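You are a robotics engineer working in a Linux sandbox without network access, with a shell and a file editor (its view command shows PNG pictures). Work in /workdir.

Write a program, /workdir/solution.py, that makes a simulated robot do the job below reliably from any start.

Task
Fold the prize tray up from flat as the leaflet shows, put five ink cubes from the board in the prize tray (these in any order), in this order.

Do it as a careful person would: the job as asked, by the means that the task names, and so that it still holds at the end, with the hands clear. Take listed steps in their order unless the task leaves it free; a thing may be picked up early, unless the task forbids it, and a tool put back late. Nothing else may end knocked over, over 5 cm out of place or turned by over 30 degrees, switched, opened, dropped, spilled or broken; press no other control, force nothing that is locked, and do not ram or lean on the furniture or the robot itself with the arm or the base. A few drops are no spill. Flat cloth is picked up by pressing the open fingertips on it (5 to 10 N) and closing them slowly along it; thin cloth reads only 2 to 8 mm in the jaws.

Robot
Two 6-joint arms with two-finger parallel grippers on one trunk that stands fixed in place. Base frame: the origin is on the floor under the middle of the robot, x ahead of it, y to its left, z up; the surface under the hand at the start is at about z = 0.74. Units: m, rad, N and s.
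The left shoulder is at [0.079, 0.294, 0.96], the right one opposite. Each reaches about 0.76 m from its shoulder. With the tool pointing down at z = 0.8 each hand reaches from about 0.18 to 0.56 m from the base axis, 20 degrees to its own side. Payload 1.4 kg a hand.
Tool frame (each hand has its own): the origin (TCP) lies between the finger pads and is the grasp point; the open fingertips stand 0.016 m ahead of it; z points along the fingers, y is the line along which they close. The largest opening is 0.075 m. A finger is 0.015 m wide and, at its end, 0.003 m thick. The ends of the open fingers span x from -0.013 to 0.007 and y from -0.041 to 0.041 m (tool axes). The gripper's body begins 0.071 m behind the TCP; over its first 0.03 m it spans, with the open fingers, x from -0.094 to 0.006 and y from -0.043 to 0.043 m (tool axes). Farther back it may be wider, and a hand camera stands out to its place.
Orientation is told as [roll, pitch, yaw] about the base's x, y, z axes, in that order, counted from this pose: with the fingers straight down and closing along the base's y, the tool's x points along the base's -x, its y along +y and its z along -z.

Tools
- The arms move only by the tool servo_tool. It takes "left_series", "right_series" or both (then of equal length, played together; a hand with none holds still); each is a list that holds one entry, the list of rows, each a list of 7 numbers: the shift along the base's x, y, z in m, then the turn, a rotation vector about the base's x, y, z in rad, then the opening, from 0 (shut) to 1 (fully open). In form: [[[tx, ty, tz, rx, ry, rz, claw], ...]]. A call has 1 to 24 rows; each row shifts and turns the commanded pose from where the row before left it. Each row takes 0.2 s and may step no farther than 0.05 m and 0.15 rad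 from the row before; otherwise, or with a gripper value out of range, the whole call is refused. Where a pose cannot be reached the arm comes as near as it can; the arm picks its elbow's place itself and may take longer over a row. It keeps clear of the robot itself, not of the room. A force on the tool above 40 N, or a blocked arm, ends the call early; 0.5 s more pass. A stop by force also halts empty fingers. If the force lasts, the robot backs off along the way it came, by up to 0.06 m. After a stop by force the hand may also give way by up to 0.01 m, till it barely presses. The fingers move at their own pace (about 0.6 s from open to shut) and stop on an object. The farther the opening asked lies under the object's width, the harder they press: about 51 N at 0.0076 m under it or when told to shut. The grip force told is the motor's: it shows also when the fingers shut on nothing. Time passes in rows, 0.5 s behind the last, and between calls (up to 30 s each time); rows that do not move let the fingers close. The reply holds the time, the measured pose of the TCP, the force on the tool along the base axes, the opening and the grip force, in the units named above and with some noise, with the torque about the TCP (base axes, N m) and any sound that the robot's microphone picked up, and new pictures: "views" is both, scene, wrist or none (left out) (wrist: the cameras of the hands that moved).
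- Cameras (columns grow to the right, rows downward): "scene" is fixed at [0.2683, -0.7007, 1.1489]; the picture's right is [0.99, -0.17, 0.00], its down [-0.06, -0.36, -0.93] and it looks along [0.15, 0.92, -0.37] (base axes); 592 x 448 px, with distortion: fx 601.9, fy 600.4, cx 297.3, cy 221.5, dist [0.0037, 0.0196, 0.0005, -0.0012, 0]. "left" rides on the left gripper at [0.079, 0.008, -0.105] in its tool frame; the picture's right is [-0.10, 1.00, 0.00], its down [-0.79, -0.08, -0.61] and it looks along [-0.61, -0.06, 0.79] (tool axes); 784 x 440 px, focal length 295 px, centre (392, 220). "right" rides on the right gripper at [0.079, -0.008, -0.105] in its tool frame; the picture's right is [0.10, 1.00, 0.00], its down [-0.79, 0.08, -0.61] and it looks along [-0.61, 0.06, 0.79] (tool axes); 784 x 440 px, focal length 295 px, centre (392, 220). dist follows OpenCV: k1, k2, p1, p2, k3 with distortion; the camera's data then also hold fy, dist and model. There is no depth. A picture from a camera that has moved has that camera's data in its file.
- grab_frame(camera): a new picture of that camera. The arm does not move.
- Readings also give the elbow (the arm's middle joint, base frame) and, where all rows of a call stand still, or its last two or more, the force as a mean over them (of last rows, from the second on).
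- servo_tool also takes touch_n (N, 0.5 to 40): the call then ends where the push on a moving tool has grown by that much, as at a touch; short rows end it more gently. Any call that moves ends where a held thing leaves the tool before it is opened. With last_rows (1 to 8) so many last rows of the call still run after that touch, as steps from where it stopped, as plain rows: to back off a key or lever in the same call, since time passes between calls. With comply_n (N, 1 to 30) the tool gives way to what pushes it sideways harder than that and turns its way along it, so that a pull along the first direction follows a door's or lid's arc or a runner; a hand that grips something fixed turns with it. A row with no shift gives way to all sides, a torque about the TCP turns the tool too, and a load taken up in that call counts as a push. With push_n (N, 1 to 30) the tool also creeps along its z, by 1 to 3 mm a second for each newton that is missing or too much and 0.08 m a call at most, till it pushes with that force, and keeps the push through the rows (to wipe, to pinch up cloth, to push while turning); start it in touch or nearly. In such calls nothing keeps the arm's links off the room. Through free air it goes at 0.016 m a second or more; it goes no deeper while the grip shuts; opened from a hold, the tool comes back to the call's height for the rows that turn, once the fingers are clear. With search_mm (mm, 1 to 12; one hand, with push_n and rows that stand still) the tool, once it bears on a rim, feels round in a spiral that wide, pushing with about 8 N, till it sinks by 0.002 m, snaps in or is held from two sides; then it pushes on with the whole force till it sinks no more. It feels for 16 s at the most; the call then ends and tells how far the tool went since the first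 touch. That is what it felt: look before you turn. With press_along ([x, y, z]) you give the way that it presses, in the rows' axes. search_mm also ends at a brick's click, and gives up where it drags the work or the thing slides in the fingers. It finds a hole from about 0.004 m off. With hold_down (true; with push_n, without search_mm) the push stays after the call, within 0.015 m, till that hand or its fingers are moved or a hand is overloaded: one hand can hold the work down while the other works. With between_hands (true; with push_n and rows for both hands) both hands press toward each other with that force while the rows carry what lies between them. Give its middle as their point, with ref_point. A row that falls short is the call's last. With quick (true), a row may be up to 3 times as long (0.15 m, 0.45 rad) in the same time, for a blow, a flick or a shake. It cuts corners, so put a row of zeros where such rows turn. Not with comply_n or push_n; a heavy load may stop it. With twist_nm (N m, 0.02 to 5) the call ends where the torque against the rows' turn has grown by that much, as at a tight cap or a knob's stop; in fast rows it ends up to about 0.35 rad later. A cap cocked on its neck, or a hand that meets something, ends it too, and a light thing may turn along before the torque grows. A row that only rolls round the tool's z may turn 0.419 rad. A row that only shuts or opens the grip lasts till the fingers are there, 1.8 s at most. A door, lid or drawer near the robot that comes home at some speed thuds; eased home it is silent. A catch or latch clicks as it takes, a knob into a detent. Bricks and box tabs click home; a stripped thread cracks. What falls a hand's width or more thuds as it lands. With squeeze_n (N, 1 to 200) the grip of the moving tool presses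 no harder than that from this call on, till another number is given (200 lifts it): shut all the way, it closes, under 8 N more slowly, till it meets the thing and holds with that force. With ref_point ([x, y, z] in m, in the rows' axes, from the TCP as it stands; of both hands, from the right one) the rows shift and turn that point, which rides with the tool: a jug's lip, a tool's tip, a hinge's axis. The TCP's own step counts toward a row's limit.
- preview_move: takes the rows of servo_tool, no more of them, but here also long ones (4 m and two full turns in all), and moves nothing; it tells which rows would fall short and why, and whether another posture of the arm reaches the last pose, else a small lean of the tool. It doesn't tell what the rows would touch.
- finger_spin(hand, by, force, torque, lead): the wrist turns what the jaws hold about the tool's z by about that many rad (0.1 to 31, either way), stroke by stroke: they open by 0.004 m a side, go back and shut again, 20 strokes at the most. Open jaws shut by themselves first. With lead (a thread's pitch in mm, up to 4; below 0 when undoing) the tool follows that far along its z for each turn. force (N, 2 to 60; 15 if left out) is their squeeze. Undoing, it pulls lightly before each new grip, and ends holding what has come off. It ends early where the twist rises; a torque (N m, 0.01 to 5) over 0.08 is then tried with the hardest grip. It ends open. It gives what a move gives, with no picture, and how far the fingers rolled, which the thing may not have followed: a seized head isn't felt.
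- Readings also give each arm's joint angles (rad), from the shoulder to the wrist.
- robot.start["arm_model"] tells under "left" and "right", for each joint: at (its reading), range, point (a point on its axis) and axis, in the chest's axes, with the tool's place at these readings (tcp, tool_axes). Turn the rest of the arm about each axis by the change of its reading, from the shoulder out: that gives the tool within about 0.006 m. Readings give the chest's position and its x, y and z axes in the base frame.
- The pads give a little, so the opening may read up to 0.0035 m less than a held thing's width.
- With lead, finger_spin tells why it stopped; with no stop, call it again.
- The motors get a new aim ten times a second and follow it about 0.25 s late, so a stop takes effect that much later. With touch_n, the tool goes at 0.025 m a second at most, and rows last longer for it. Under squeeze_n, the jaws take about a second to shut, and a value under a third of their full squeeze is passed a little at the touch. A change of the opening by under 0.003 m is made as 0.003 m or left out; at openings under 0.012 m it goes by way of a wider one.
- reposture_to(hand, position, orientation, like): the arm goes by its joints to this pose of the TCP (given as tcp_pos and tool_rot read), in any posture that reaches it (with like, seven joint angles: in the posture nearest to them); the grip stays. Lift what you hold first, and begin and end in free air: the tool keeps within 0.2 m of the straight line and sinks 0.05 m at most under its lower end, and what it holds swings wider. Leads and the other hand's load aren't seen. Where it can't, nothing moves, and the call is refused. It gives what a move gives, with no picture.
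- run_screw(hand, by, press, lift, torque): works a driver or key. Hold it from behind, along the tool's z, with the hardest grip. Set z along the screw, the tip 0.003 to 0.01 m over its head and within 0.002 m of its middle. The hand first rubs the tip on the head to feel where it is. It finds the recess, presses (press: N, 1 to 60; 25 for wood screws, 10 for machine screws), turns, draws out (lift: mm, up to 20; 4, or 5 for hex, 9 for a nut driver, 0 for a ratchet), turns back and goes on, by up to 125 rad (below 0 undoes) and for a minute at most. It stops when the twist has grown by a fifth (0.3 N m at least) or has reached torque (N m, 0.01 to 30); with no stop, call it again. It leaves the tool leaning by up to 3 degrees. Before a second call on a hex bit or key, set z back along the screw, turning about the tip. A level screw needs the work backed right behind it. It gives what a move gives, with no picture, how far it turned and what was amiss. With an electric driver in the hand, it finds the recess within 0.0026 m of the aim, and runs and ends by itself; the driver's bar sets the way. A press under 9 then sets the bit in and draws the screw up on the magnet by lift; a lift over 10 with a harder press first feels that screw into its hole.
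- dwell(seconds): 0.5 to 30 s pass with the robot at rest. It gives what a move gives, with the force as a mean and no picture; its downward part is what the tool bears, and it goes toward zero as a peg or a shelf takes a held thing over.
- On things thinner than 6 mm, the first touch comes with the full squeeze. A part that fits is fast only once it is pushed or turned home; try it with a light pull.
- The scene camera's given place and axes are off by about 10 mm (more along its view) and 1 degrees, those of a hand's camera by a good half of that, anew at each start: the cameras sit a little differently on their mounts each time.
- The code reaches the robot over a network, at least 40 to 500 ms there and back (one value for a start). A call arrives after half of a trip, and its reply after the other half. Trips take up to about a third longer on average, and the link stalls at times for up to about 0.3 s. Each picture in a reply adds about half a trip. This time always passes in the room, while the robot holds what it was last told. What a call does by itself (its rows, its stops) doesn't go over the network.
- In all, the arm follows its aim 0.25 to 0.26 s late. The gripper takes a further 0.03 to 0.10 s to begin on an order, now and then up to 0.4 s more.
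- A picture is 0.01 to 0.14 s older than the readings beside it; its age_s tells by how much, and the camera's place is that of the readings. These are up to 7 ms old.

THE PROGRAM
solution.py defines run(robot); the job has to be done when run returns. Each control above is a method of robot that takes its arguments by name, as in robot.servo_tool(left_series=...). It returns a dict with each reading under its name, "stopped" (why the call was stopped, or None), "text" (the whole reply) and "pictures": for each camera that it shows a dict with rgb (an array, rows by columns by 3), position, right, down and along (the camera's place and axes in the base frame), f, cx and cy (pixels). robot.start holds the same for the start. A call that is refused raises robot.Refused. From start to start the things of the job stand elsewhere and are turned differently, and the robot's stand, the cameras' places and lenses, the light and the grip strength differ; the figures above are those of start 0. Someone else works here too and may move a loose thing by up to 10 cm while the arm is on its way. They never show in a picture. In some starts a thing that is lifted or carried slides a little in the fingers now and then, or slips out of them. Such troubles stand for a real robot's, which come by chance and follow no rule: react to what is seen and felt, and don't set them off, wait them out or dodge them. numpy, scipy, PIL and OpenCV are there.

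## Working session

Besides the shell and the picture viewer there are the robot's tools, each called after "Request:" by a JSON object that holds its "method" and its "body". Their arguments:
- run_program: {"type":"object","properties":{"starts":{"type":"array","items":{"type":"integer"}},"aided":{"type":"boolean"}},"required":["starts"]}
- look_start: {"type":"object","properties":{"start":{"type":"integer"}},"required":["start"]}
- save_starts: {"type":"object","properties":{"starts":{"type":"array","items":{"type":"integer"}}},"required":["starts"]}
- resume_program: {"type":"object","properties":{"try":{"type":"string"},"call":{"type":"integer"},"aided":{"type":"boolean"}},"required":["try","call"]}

Start 0 reads:
time: 0.0
left_tcp_pos: [0.3467, 0.1879, 0.9524]
left_tool_rot: [-0.004, 0.0, 0.0]
left_wrist_force: [-1.1, -0.1, -0.1]
left_torque: [0.02, -0.01, -0.02]
left_width: 0.0749
left_grip_force: 0.1
left_joint angles: [0.326, 0.297, 0.0, 1.592, 1.251, 1.567, 0.326]
left_elbow: [0.1521, 0.2689, 1.212]
right_tcp_pos: [0.3073, -0.1275, 0.9526]
right_tool_rot: [0.009, 0.002, 0.002]
right_wrist_force: [-0.5, 0.6, -0.1]
right_torque: [0.0, 0.01, 0.01]
right_width: 0.0749
right_grip_force: 0.1
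right_joint angles: [0.531, 0.255, 0.0, 1.646, 1.237, 1.562, 0.529]
right_elbow: [0.135, -0.2561, 1.215]
chest position: [-0.0, 0.0, 0.9599]
chest axes: [[1.0, 0.0, 0.0], [0.0, 1.0, 0.0], [0.0, 0.0, 1.0]]
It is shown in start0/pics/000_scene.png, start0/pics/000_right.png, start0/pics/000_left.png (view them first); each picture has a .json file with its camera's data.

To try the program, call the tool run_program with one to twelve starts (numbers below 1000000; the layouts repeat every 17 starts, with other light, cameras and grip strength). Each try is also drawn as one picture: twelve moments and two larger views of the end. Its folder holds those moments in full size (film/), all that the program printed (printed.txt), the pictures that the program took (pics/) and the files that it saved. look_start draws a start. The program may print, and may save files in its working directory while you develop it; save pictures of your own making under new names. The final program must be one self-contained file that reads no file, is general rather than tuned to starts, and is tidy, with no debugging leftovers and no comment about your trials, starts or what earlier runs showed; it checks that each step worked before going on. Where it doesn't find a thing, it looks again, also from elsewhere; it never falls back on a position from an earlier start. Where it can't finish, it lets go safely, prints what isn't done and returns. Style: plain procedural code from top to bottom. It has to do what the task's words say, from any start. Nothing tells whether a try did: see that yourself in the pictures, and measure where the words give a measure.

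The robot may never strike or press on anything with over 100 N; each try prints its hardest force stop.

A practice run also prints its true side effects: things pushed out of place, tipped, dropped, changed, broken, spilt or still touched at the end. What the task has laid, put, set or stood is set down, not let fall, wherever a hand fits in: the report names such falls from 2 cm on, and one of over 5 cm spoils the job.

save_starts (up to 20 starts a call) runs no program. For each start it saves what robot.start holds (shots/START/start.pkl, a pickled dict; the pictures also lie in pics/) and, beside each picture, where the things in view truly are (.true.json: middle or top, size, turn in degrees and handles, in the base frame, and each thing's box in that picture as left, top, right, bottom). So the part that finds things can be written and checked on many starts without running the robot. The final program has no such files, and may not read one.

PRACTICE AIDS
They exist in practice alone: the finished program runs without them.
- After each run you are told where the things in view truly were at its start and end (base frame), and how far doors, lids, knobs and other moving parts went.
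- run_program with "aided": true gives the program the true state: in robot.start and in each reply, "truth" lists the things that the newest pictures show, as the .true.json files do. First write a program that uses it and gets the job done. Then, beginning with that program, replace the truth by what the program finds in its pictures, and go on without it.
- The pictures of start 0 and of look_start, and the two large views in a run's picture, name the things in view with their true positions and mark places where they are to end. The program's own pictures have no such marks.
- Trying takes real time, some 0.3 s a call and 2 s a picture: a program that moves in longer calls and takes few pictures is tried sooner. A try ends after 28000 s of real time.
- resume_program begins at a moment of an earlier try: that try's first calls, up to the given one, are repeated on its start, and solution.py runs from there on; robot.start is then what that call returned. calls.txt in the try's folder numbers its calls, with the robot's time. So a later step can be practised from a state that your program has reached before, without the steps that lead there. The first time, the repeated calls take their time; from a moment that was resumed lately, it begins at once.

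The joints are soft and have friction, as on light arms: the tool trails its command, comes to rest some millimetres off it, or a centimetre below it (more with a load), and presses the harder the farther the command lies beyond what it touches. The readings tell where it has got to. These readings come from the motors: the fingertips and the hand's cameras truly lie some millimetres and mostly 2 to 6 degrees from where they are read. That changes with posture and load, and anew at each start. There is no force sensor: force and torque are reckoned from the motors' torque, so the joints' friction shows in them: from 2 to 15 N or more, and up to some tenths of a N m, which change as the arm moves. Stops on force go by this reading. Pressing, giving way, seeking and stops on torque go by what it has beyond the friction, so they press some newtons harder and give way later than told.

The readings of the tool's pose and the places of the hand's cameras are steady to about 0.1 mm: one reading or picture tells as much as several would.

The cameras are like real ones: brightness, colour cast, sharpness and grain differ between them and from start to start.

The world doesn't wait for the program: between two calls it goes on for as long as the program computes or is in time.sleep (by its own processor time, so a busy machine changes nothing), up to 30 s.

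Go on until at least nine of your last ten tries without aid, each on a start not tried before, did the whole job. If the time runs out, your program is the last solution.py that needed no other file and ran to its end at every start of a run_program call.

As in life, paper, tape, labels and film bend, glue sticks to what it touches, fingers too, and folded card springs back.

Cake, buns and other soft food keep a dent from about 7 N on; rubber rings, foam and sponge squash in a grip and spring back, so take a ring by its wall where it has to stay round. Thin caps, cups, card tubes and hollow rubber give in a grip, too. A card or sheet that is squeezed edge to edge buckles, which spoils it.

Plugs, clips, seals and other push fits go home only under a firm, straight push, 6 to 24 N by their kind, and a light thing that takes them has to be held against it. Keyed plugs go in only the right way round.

```bash
cd /workdir; ls -laR . | head -50; for f in start0/pics/*.json; do echo $f; cat $f; echo; done; nproc; free -g; python3 -c "import cv2, scipy, numpy; print(cv2.__version__, scipy.__version__, numpy.__version__)"
```

```text
.:
total 16
drwxr-xr-x  4 agent agent 4096 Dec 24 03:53 .
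drwxr-xr-x 22 root  root  4096 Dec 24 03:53 ..
drwxr-xr-x  2 agent agent 4096 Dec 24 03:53 pics
drwxr-xr-x  3 agent agent 4096 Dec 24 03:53 start0

./pics:
total 8
drwxr-xr-x 2 agent agent 4096 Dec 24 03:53 .
drwxr-xr-x 4 agent agent 4096 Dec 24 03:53 ..

./start0:
total 12
drwxr-xr-x 3 agent agent 4096 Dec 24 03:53 .
drwxr-xr-x 4 agent agent 4096 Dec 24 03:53 ..
drwxr-xr-x 2 agent agent 4096 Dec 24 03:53 pics

./start0/pics:
total 1284
drwxr-xr-x 2 agent agent   4096 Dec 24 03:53 .
drwxr-xr-x 3 agent agent   4096 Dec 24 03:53 ..
-rw-r--r-- 1 agent agent    199 Jan  1  1970 000_left.json
-rw-r--r-- 1 agent agent 515987 Jan  1  1970 000_left.png
-rw-r--r-- 1 agent agent    199 Jan  1  1970 000_right.json
-rw-r--r-- 1 agent agent 438726 Jan  1  1970 000_right.png
-rw-r--r-- 1 agent agent    276 Jan  1  1970 000_scene.json
-rw-r--r-- 1 agent agent 331782 Jan  1  1970 000_scene.png
start0/pics/000_left.json
{"position": [0.2677, 0.1955, 1.0572], "right": [0.0979, 0.9952, -0.0041], "down": [0.786, -0.0748, 0.6136], "along": [0.6104, -0.0633, -0.7896], "f": 295.4, "cx": 392.0, "cy": 220.0, "age_s": 0.017}
start0/pics/000_right.json
{"position": [0.2282, -0.1365, 1.0571], "right": [-0.0978, 0.9952, 0.0079], "down": [0.7874, 0.0726, 0.6122], "along": [0.6087, 0.0661, -0.7907], "f": 295.4, "cx": 392.0, "cy": 220.0, "age_s": 0.028}
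start0/pics/000_scene.json
{"position": [0.2683, -0.7007, 1.1489], "right": [0.9863, -0.1652, 0.0], "down": [-0.0604, -0.3606, -0.9307], "along": [0.1537, 0.918, -0.3657], "f": 601.9, "cx": 297.3, "cy": 221.5, "fy": 600.4, "dist": [0.0037, 0.0196, 0.0005, -0.0012, 0], "model": "radial", "age_s": 0.114}
2
               total        used        free      shared  buff/cache   available
Mem:               3           0           3           0           0           3
Swap:              0           0           0
4.12.0 1.16.1 2.3.5
```

View /workdir/start0/pics/000_scene.png

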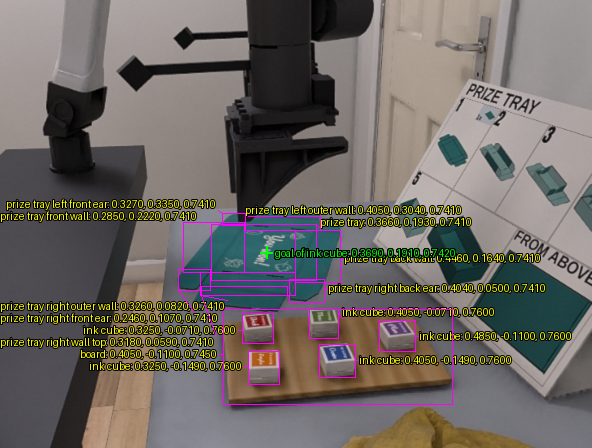

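View /workdir/start0/pics/000_left.png

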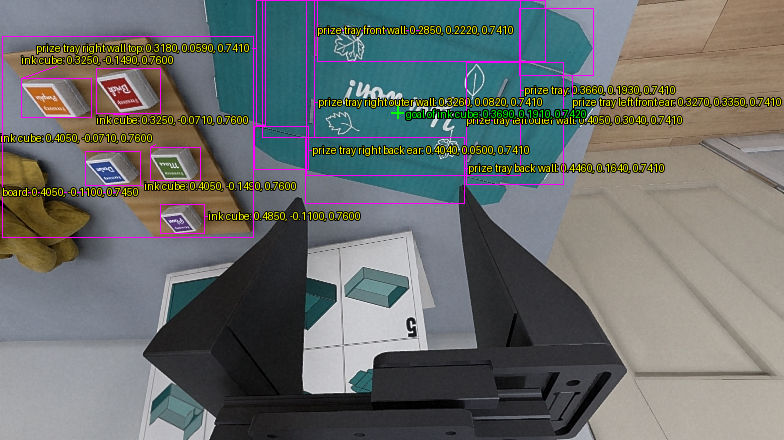

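View /workdir/start0/pics/000_right.png

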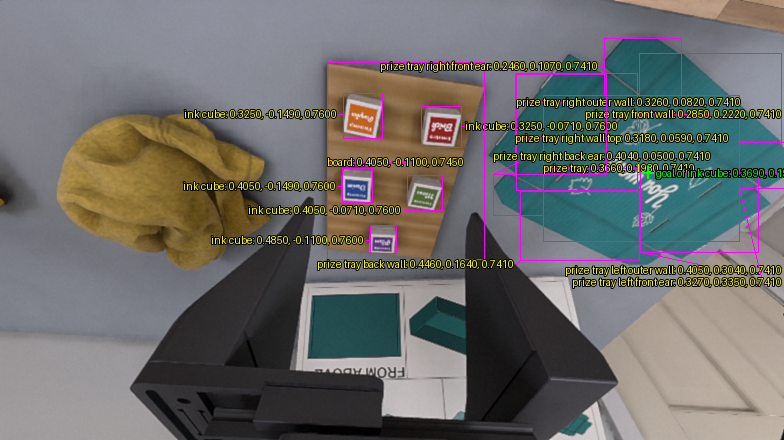

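Request:
{"method": "save_starts", "body": {"starts": [0,1,2,3,4,5,6,7,8,9,10,11,12,13,14,15,16]}}

```text
shots/0: start.pkl, pics/000_scene.true.json, pics/000_right.true.json, pics/000_left.true.json
shots/1: start.pkl, pics/000_scene.true.json, pics/000_right.true.json, pics/000_left.true.json
shots/2: start.pkl, pics/000_scene.true.json, pics/000_right.true.json, pics/000_left.true.json
shots/3: start.pkl, pics/000_scene.true.json, pics/000_right.true.json, pics/000_left.true.json
shots/4: start.pkl, pics/000_scene.true.json, pics/000_right.true.json, pics/000_left.true.json
shots/5: start.pkl, pics/000_scene.true.json, pics/000_right.true.json, pics/000_left.true.json
shots/6: start.pkl, pics/000_scene.true.json, pics/000_right.true.json, pics/000_left.true.json
shots/7: start.pkl, pics/000_scene.true.json, pics/000_right.true.json, pics/000_left.true.json
shots/8: start.pkl, pics/000_scene.true.json, pics/000_right.true.json, pics/000_left.true.json
shots/9: start.pkl, pics/000_scene.true.json, pics/000_right.true.json, pics/000_left.true.json
shots/10: start.pkl, pics/000_scene.true.json, pics/000_right.true.json, pics/000_left.true.json
shots/11: start.pkl, pics/000_scene.true.json, pics/000_right.true.json, pics/000_left.true.json
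shots/12: start.pkl, pics/000_scene.true.json, pics/000_right.true.json, pics/000_left.true.json
shots/13: start.pkl, pics/000_scene.true.json, pics/000_right.true.json, pics/000_left.true.json
shots/14: start.pkl, pics/000_scene.true.json, pics/000_right.true.json, pics/000_left.true.json
shots/15: start.pkl, pics/000_scene.true.json, pics/000_right.true.json, pics/000_left.true.json
shots/16: start.pkl, pics/000_scene.true.json, pics/000_right.true.json, pics/000_left.true.json
```

```bash
cd /workdir; ls shots/0 shots/0/pics; cat shots/0/pics/000_scene.true.json; echo; python3 -c "
import pickle
s=pickle.load(open('shots/0/start.pkl','rb'))
for k,v in s.items():
    if k=='pictures':
        for c,p in v.items(): print(c,{a:(b.shape if a=='rgb' else b) for a,b in p.items()})
    else: print(k,':',v)
"
```

```text
shots/0:
pics
start.pkl

shots/0/pics:
000_left.json
000_left.png
000_left.true.json
000_right.json
000_right.png
000_right.true.json
000_scene.json
000_scene.png
000_scene.true.json
{"time_s": 0.0, "things": [{"name": "prize tray", "centre": [0.366, 0.193, 0.741], "size": [0.191, 0.127, 0.002], "yaw": -110.0, "tilt": 0, "foot_top_z": [0.74, 0.742], "box": [211, 224, 316, 280]}, {"name": "ink cube", "centre": [0.405, -0.149, 0.76], "size": [0.032, 0.032, 0.02], "yaw": -88.0, "tilt": 0, "foot_top_z": [0.75, 0.77], "box": [319, 344, 355, 377]}, {"name": "prize tray inside", "top": [0.369, 0.191, 0.742], "size": [0.152, 0.101], "yaw": -110.0}, {"name": "ink cube", "centre": [0.405, -0.071, 0.76], "size": [0.032, 0.032, 0.02], "yaw": -94.0, "tilt": 0, "foot_top_z": [0.75, 0.77], "box": [309, 309, 338, 338]}, {"name": "ink cube", "centre": [0.325, -0.071, 0.76], "size": [0.032, 0.032, 0.02], "yaw": -87.0, "tilt": 0, "foot_top_z": [0.75, 0.77], "box": [242, 313,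 273, 343]}, {"name": "ink cube", "centre": [0.325, -0.149, 0.76], "size": [0.032, 0.032, 0.02], "yaw": -95.0, "tilt": 0, "foot_top_z": [0.75, 0.77], "box": [248, 351, 279, 384]}, {"name": "ink cube", "centre": [0.485, -0.11, 0.76], "size": [0.032, 0.032, 0.02], "yaw": -86.0, "tilt": 0, "foot_top_z": [0.75, 0.77], "box": [379, 320, 415, 351]}, {"name": "prize tray front wall", "centre": [0.285, 0.222, 0.741], "moves": "turns", "axis": [0.34, 0.94, 0.0], "pivot": [0.306, 0.214, 0.741], "now": 0.0, "shut_open": [90.0, 0.0], "box": [183, 222, 244, 272]}, {"name": "board", "centre": [0.405, -0.11, 0.745], "size": [0.15, 0.24, 0.01], "yaw": -90.0, "tilt": 0, "foot_top_z": [0.74, 0.75], "box": [223, 309, 452, 404]}, {"name": "prize tray back wall", "centre": [0.446, 0.164, 0.741], "moves": "turns", "axis": [-0.34, -0.94, 0.0], "pivot": [0.425, 0.171, 0.741], "now": 0.0, "shut_open": [90.0, 0.0], "box": [295, 230, 340, 282]}, {"name": "prize tray right outer wall", "centre": [0.326, 0.082, 0.741], "moves": "turns", "axis": [-0.94, 0.34, 0.0], "pivot": [0.333, 0.102, 0.741], "now": 0.0, "shut_open": [90.0, 0.0], "box": [200, 272, 295, 295]}, {"name": "prize tray right front ear", "centre": [0.246, 0.107, 0.741], "handles": [[0.242, 0.083, 0.741]], "moves": "turns", "axis": [-0.94, 0.34, 0.0], "pivot": [0.253, 0.134, 0.741], "now": 0.0, "shut_open": [90.0, 0.0], "box": [178, 269, 210, 290]}, {"name": "prize tray right wall top", "centre": [0.318, 0.059, 0.741], "moves": "turns", "axis": [-0.94, 0.34, 0.0], "pivot": [0.319, 0.061, 0.741], "now": 0.0, "shut_open": [90.0, 0.0], "box": [201, 286, 287, 295]}, {"name": "prize tray left outer wall", "centre": [0.405, 0.304, 0.741], "moves": "turns", "axis": [0.94, -0.34, 0.0], "pivot": [0.398, 0.283, 0.741], "now": 0.0, "shut_open": [90.0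, 0.0], "box": [245, 216, 320, 230]}, {"name": "prize tray right back ear", "centre": [0.404, 0.05, 0.741], "handles": [[0.392, 0.029, 0.741]], "moves": "turns", "axis": [-0.94, 0.34, 0.0], "pivot": [0.415, 0.076, 0.741], "now": 0.0, "shut_open": [90.0, 0.0], "box": [289, 279, 324, 302]}, {"name": "prize tray left front ear", "centre": [0.327, 0.335, 0.741], "handles": [[0.339, 0.356, 0.741]], "moves": "turns", "axis": [0.94, -0.34, 0.0], "pivot": [0.316, 0.31, 0.741], "now": 0.0, "shut_open": [90.0, 0.0], "box": [222, 213, 245, 225]}]}
stopped : None
text : time: 0.0
left_tcp_pos: [0.3467, 0.1879, 0.9524]
left_tool_rot: [-0.004, 0.0, 0.0]
left_wrist_force: [-1.1, -0.1, -0.1]
left_torque: [0.02, -0.01, -0.02]
left_width: 0.0749
left_grip_force: 0.1
left_joint angles: [0.326, 0.297, 0.0, 1.592, 1.251, 1.567, 0.326]
left_elbow: [0.1521, 0.2689, 1.212]
right_tcp_pos: [0.3073, -0.1275, 0.9526]
right_tool_rot: [0.009, 0.002, 0.002]
right_wrist_force: [-0.5, 0.6, -0.1]
right_torque: [0.0, 0.01, 0.01]
right_width: 0.0749
right_grip_force: 0.1
right_joint angles: [0.531, 0.255, 0.0, 1.646, 1.237, 1.562, 0.529]
right_elbow: [0.135, -0.2561, 1.215]
chest position: [-0.0, 0.0, 0.9599]
chest axes: [[1.0, 0.0, 0.0], [0.0, 1.0, 0.0], [0.0, 0.0, 1.0]]
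time : 0.0
left_tcp_pos : [0.3467, 0.1879, 0.9524]
left_tool_rot : [-0.004, 0.0, 0.0]
left_wrist_force : [-1.1, -0.1, -0.1]
left_torque : [0.02, -0.01, -0.02]
left_width : 0.0749
left_grip_force : 0.1
left_joint angles : [0.326, 0.297, 0.0, 1.592, 1.251, 1.567, 0.326]
left_elbow : [0.1521, 0.2689, 1.212]
right_tcp_pos : [0.3073, -0.1275, 0.9526]
right_tool_rot : [0.009, 0.002, 0.002]
right_wrist_force : [-0.5, 0.6, -0.1]
right_torque : [0.0, 0.01, 0.01]
right_width : 0.0749
right_grip_force : 0.1
right_joint angles : [0.531, 0.255, 0.0, 1.646, 1.237, 1.562, 0.529]
right_elbow : [0.135, -0.2561, 1.215]
chest position : [-0.0, 0.0, 0.9599]
chest axes : [[1.0, 0.0, 0.0], [0.0, 1.0, 0.0], [0.0, 0.0, 1.0]]
scene {'position': array([ 0.2683, -0.7007,  1.1489]), 'right': array([ 0.9863, -0.1652,  0.    ]), 'down': array([-0.0604, -0.3606, -0.9307]), 'along': array([ 0.1537,  0.918 , -0.3657]), 'f': 601.9, 'cx': 297.3, 'cy': 221.5, 'fy': 600.4, 'dist': array([ 0.0037,  0.0196,  0.0005, -0.0012,  0.    ]), 'model': 'radial', 'age_s': 0.114, 'rgb': (448, 592, 3)}
right {'position': array([ 0.2282, -0.1365,  1.0571]), 'right': array([-0.0978,  0.9952,  0.0079]), 'down': array([0.7874, 0.0726, 0.6122]), 'along': array([ 0.6087,  0.0661, -0.7907]), 'f': 295.4, 'cx': 392.0, 'cy': 220.0, 'age_s': 0.028, 'rgb': (440, 784, 3)}
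left {'position': array([0.2677, 0.1955, 1.0572]), 'right': array([ 0.0979,  0.9952, -0.0041]), 'down': array([ 0.786 , -0.0748,  0.6136]), 'along': array([ 0.6104, -0.0633, -0.7896]), 'f': 295.4, 'cx': 392.0, 'cy': 220.0, 'age_s': 0.017, 'rgb': (440, 784, 3)}
arm_model : {'left': {'at': [0.3255, 0.2974, 0.0, 1.59122, 1.25123, 1.56765, 0.3262], 'range': [[-2.58309, 3.01942], [-1.53589, 2.05949], [0.0, 0.0], [0.03491, 3.05433], [-1.53589, 1.53589], [0.03491, 3.10669], [-2.05949, 2.05949]], 'point': [[0.06, 0.3, -0.0409], [0.0789, 0.2936, 0.0], [0.0789, 0.2936, 0.0], [0.1523, 0.2688, 0.2524], [0.3905, 0.1884, 0.2328], [0.4281, 0.1758, 0.1589], [0.3907, 0.1883, 0.1235]], 'axis': [[0.0, 0.0, -1.0], [0.3198, 0.9475, 0.0], [0.0, 0.0, 0.0], [0.3198, 0.9475, 0.0], [0.3198, 0.9475, 0.0], [0.9475, -0.3198, 0.0017], [-0.0006, 0.0035, 1.0]], 'slides': [False, False, False, False, False, False, False], 'tcp': [0.3468, 0.1878, -0.0075], 'tool_axes': [[-1.0, -0.0007, -0.0006], [-0.0007, 1.0, -0.0035], [0.0006, -0.0035, -1.0]]}, 'right': {'at': [0.53075, 0.25517, 0.0, 1.64602, 1.23744, 1.56259, 0.52953], 'range': [[-2.58309, 3.01942], [-1.53589, 2.05949], [0.0, 0.0], [0.03491, 3.05433], [-1.53589, 1.53589], [0.03491, 3.10669], [-2.05949, 2.05949]], 'point': [[0.06, -0.3, -0.0409], [0.0772, -0.2899, 0.0], [0.0772, -0.2899, 0.0], [0.1347, -0.2561, 0.2554], [0.3514, -0.1289, 0.2327], [0.3856, -0.1089, 0.1588], [0.3515, -0.1285, 0.1234]], 'axis': [[0.0, 0.0, 1.0], [-0.5063, 0.8624, 0.0], [0.0, 0.0, 0.0], [-0.5063, 0.8624, 0.0], [-0.5063, 0.8624, 0.0], [-0.8624, -0.5063, -0.0029], [-0.0017, 0.0085, -1.0]], 'slides': [False, False, False, False, False, False, False], 'tcp': [0.3073, -0.1275, -0.0075], 'tool_axes': [[-1.0, -0.0013, 0.0017], [-0.0013, 1.0, 0.0085], [-0.0017, 0.0085, -1.0]]}}
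```

```bash
cd /workdir; mkdir -p v; python3 -c "
import pickle, cv2, numpy as np
ims=[pickle.load(open(f'shots/{i}/start.pkl','rb'))['pictures']['scene']['rgb'] for i in range(17)]
ims.append(ims[0]*0)
for n,(a,b) in enumerate([(0,9),(9,18)]):
    r=ims[a:b]
    im=np.vstack([np.hstack(r[i*3:i*3+3]) for i in range(3)])
    cv2.imwrite(f'v/scenes{n}.png',im[...,::-1])
"
```

```text
(no output)
```

View /workdir/v/scenes0.png

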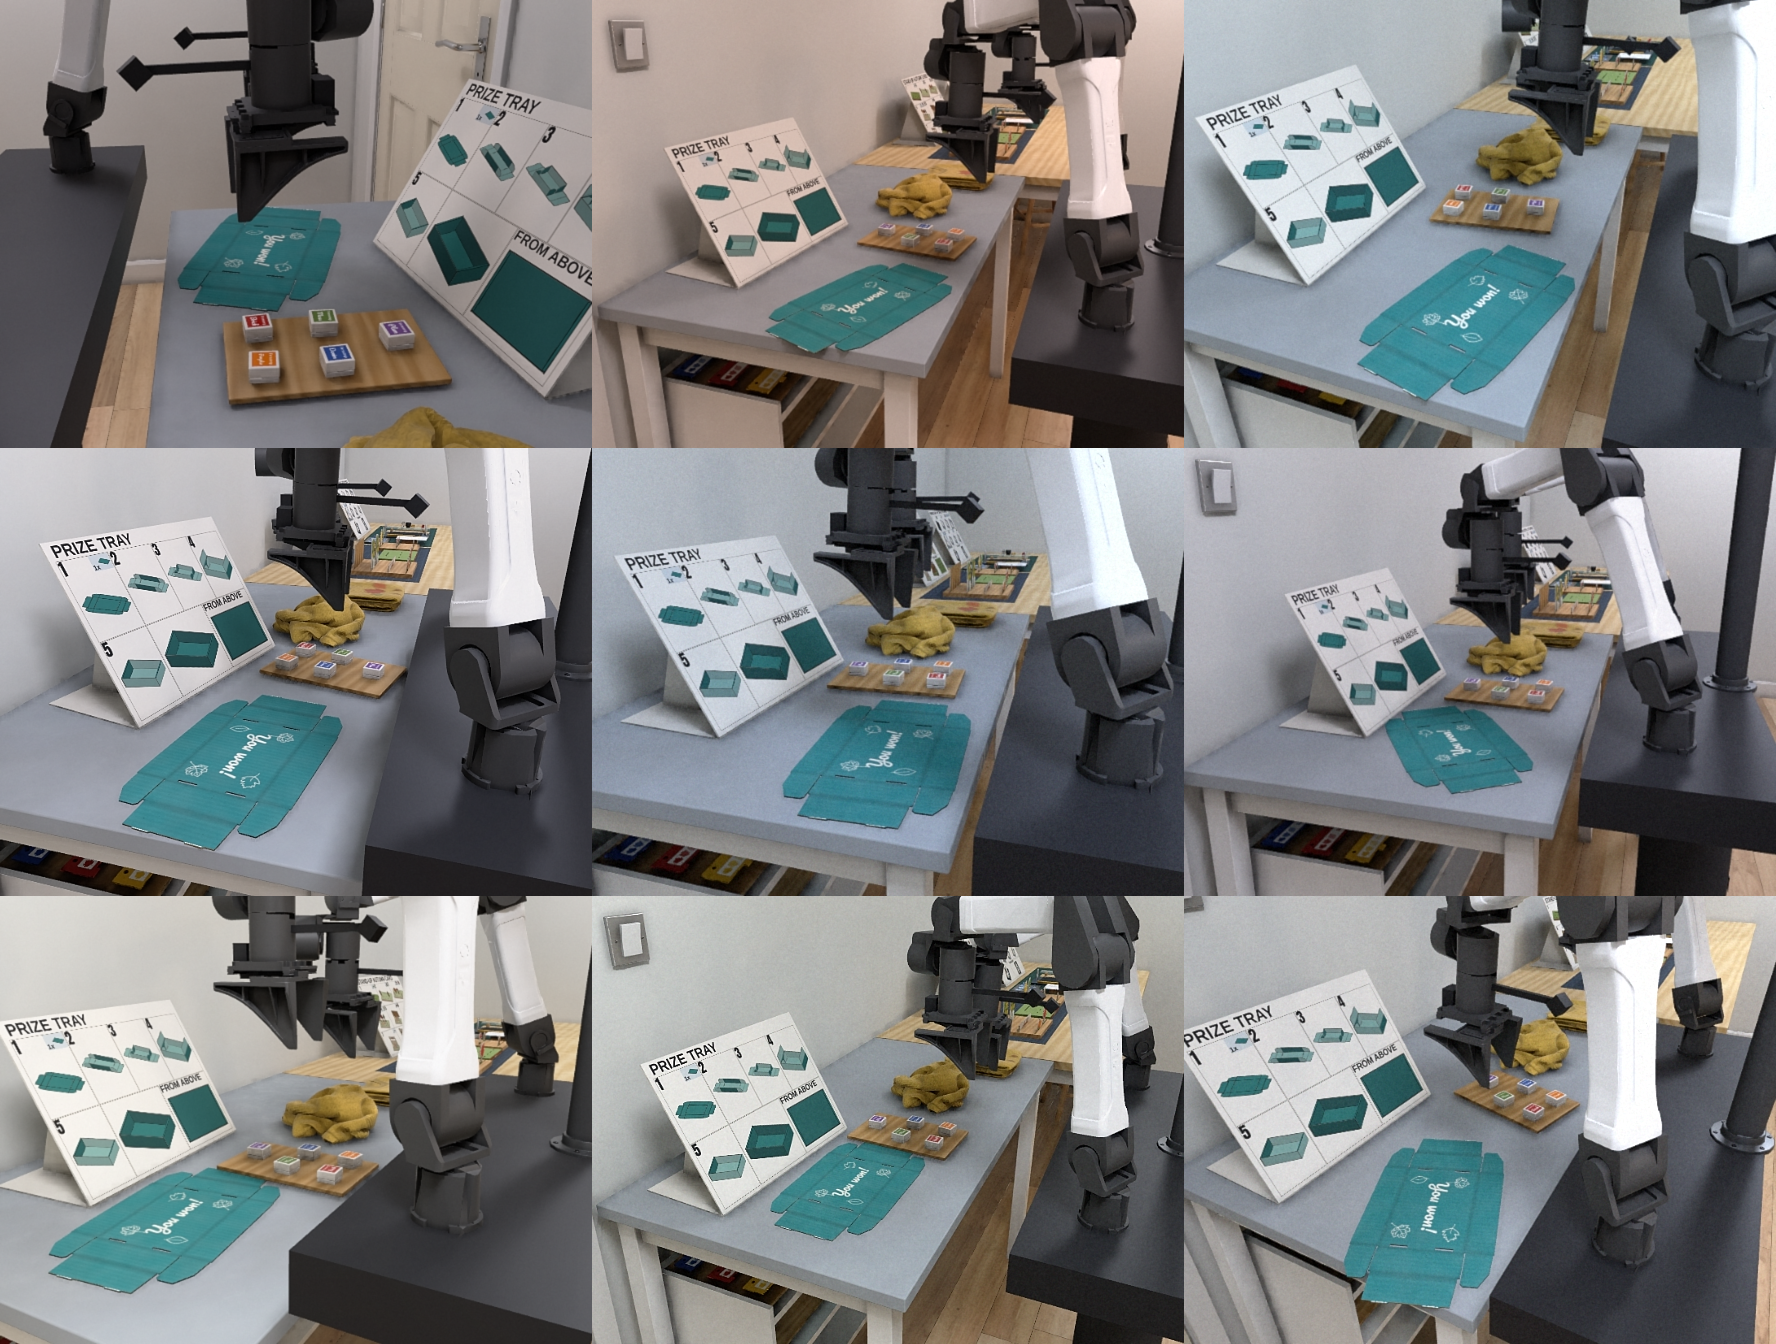

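View /workdir/v/scenes1.png

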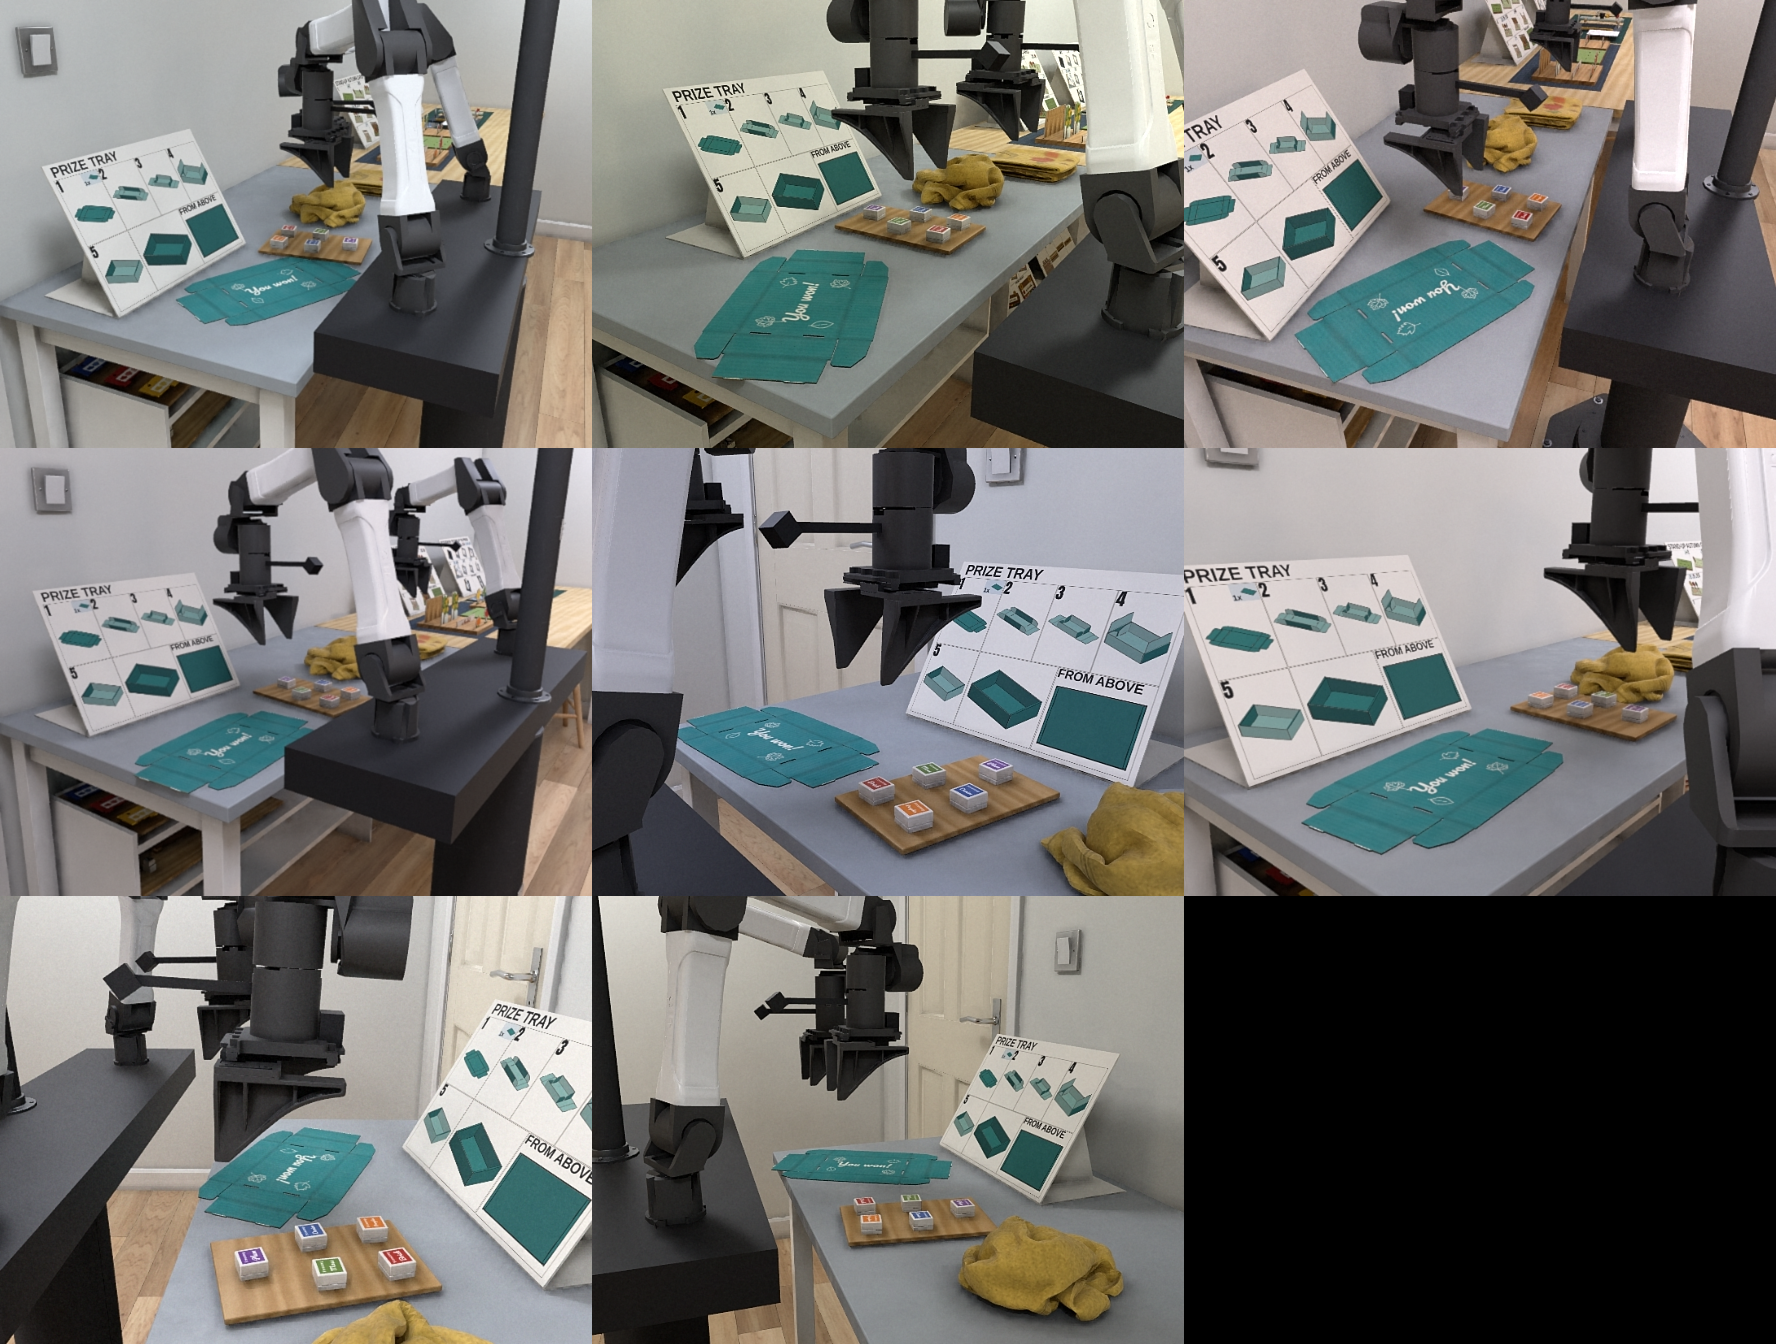

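```bash
cd /workdir; python3 -c "
import pickle, cv2, numpy as np
def P(i,c): return pickle.load(open(f'shots/{i}/start.pkl','rb'))['pictures'][c]['rgb'][...,::-1]
cv2.imwrite('v/leaf13.png',cv2.resize(P(13,'scene')[100:350,300:592],None,fx=5,fy=5,interpolation=cv2.INTER_CUBIC))
ims=[P(i,'left') for i in range(8)]
cv2.imwrite('v/lefts.png',np.vstack([np.hstack(ims[i*2:i*2+2]) for i in range(4)]))
"
python3 - <<'E'
import json,glob
for i in range(17):
    T={}
    for c in ['scene','left','right']:
        for t in json.load(open(f'/workdir/shots/{i}/pics/000_{c}.true.json'))['things']:
            if t['name']=='ink cube': T['cube'+str(t['centre'])]=t
            else: T[t['name']]=t
    t=T['prize tray']; b=T.get('board')
    print(i,t['centre'],t['yaw'],t['size'],'board',b['centre'],b['yaw'], [ (v['centre'][:2],v['yaw']) for k,v in T.items() if k.startswith('cube')])
    if i in(2,3): 
        for k,v in T.items():
            if 'prize' in k: print('    ',{a:b for a,b in v.items() if a!='box'})
    others=[k for k in T if 'prize' not in k and 'cube' not in k and k!='board']
    if others: print('   others',others)
E
```

```text
0 [0.366, 0.193, 0.741] -110.0 [0.191, 0.127, 0.002] board [0.405, -0.11, 0.745] -90.0 [([0.405, -0.149], -88.0), ([0.405, -0.071], -94.0), ([0.325, -0.071], -87.0), ([0.325, -0.149], -95.0), ([0.485, -0.11], -86.0)]Traceback (most recent call last):
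  File "<stdin>", line 9, in <module>
TypeError: 'NoneType' object is not subscriptable
```

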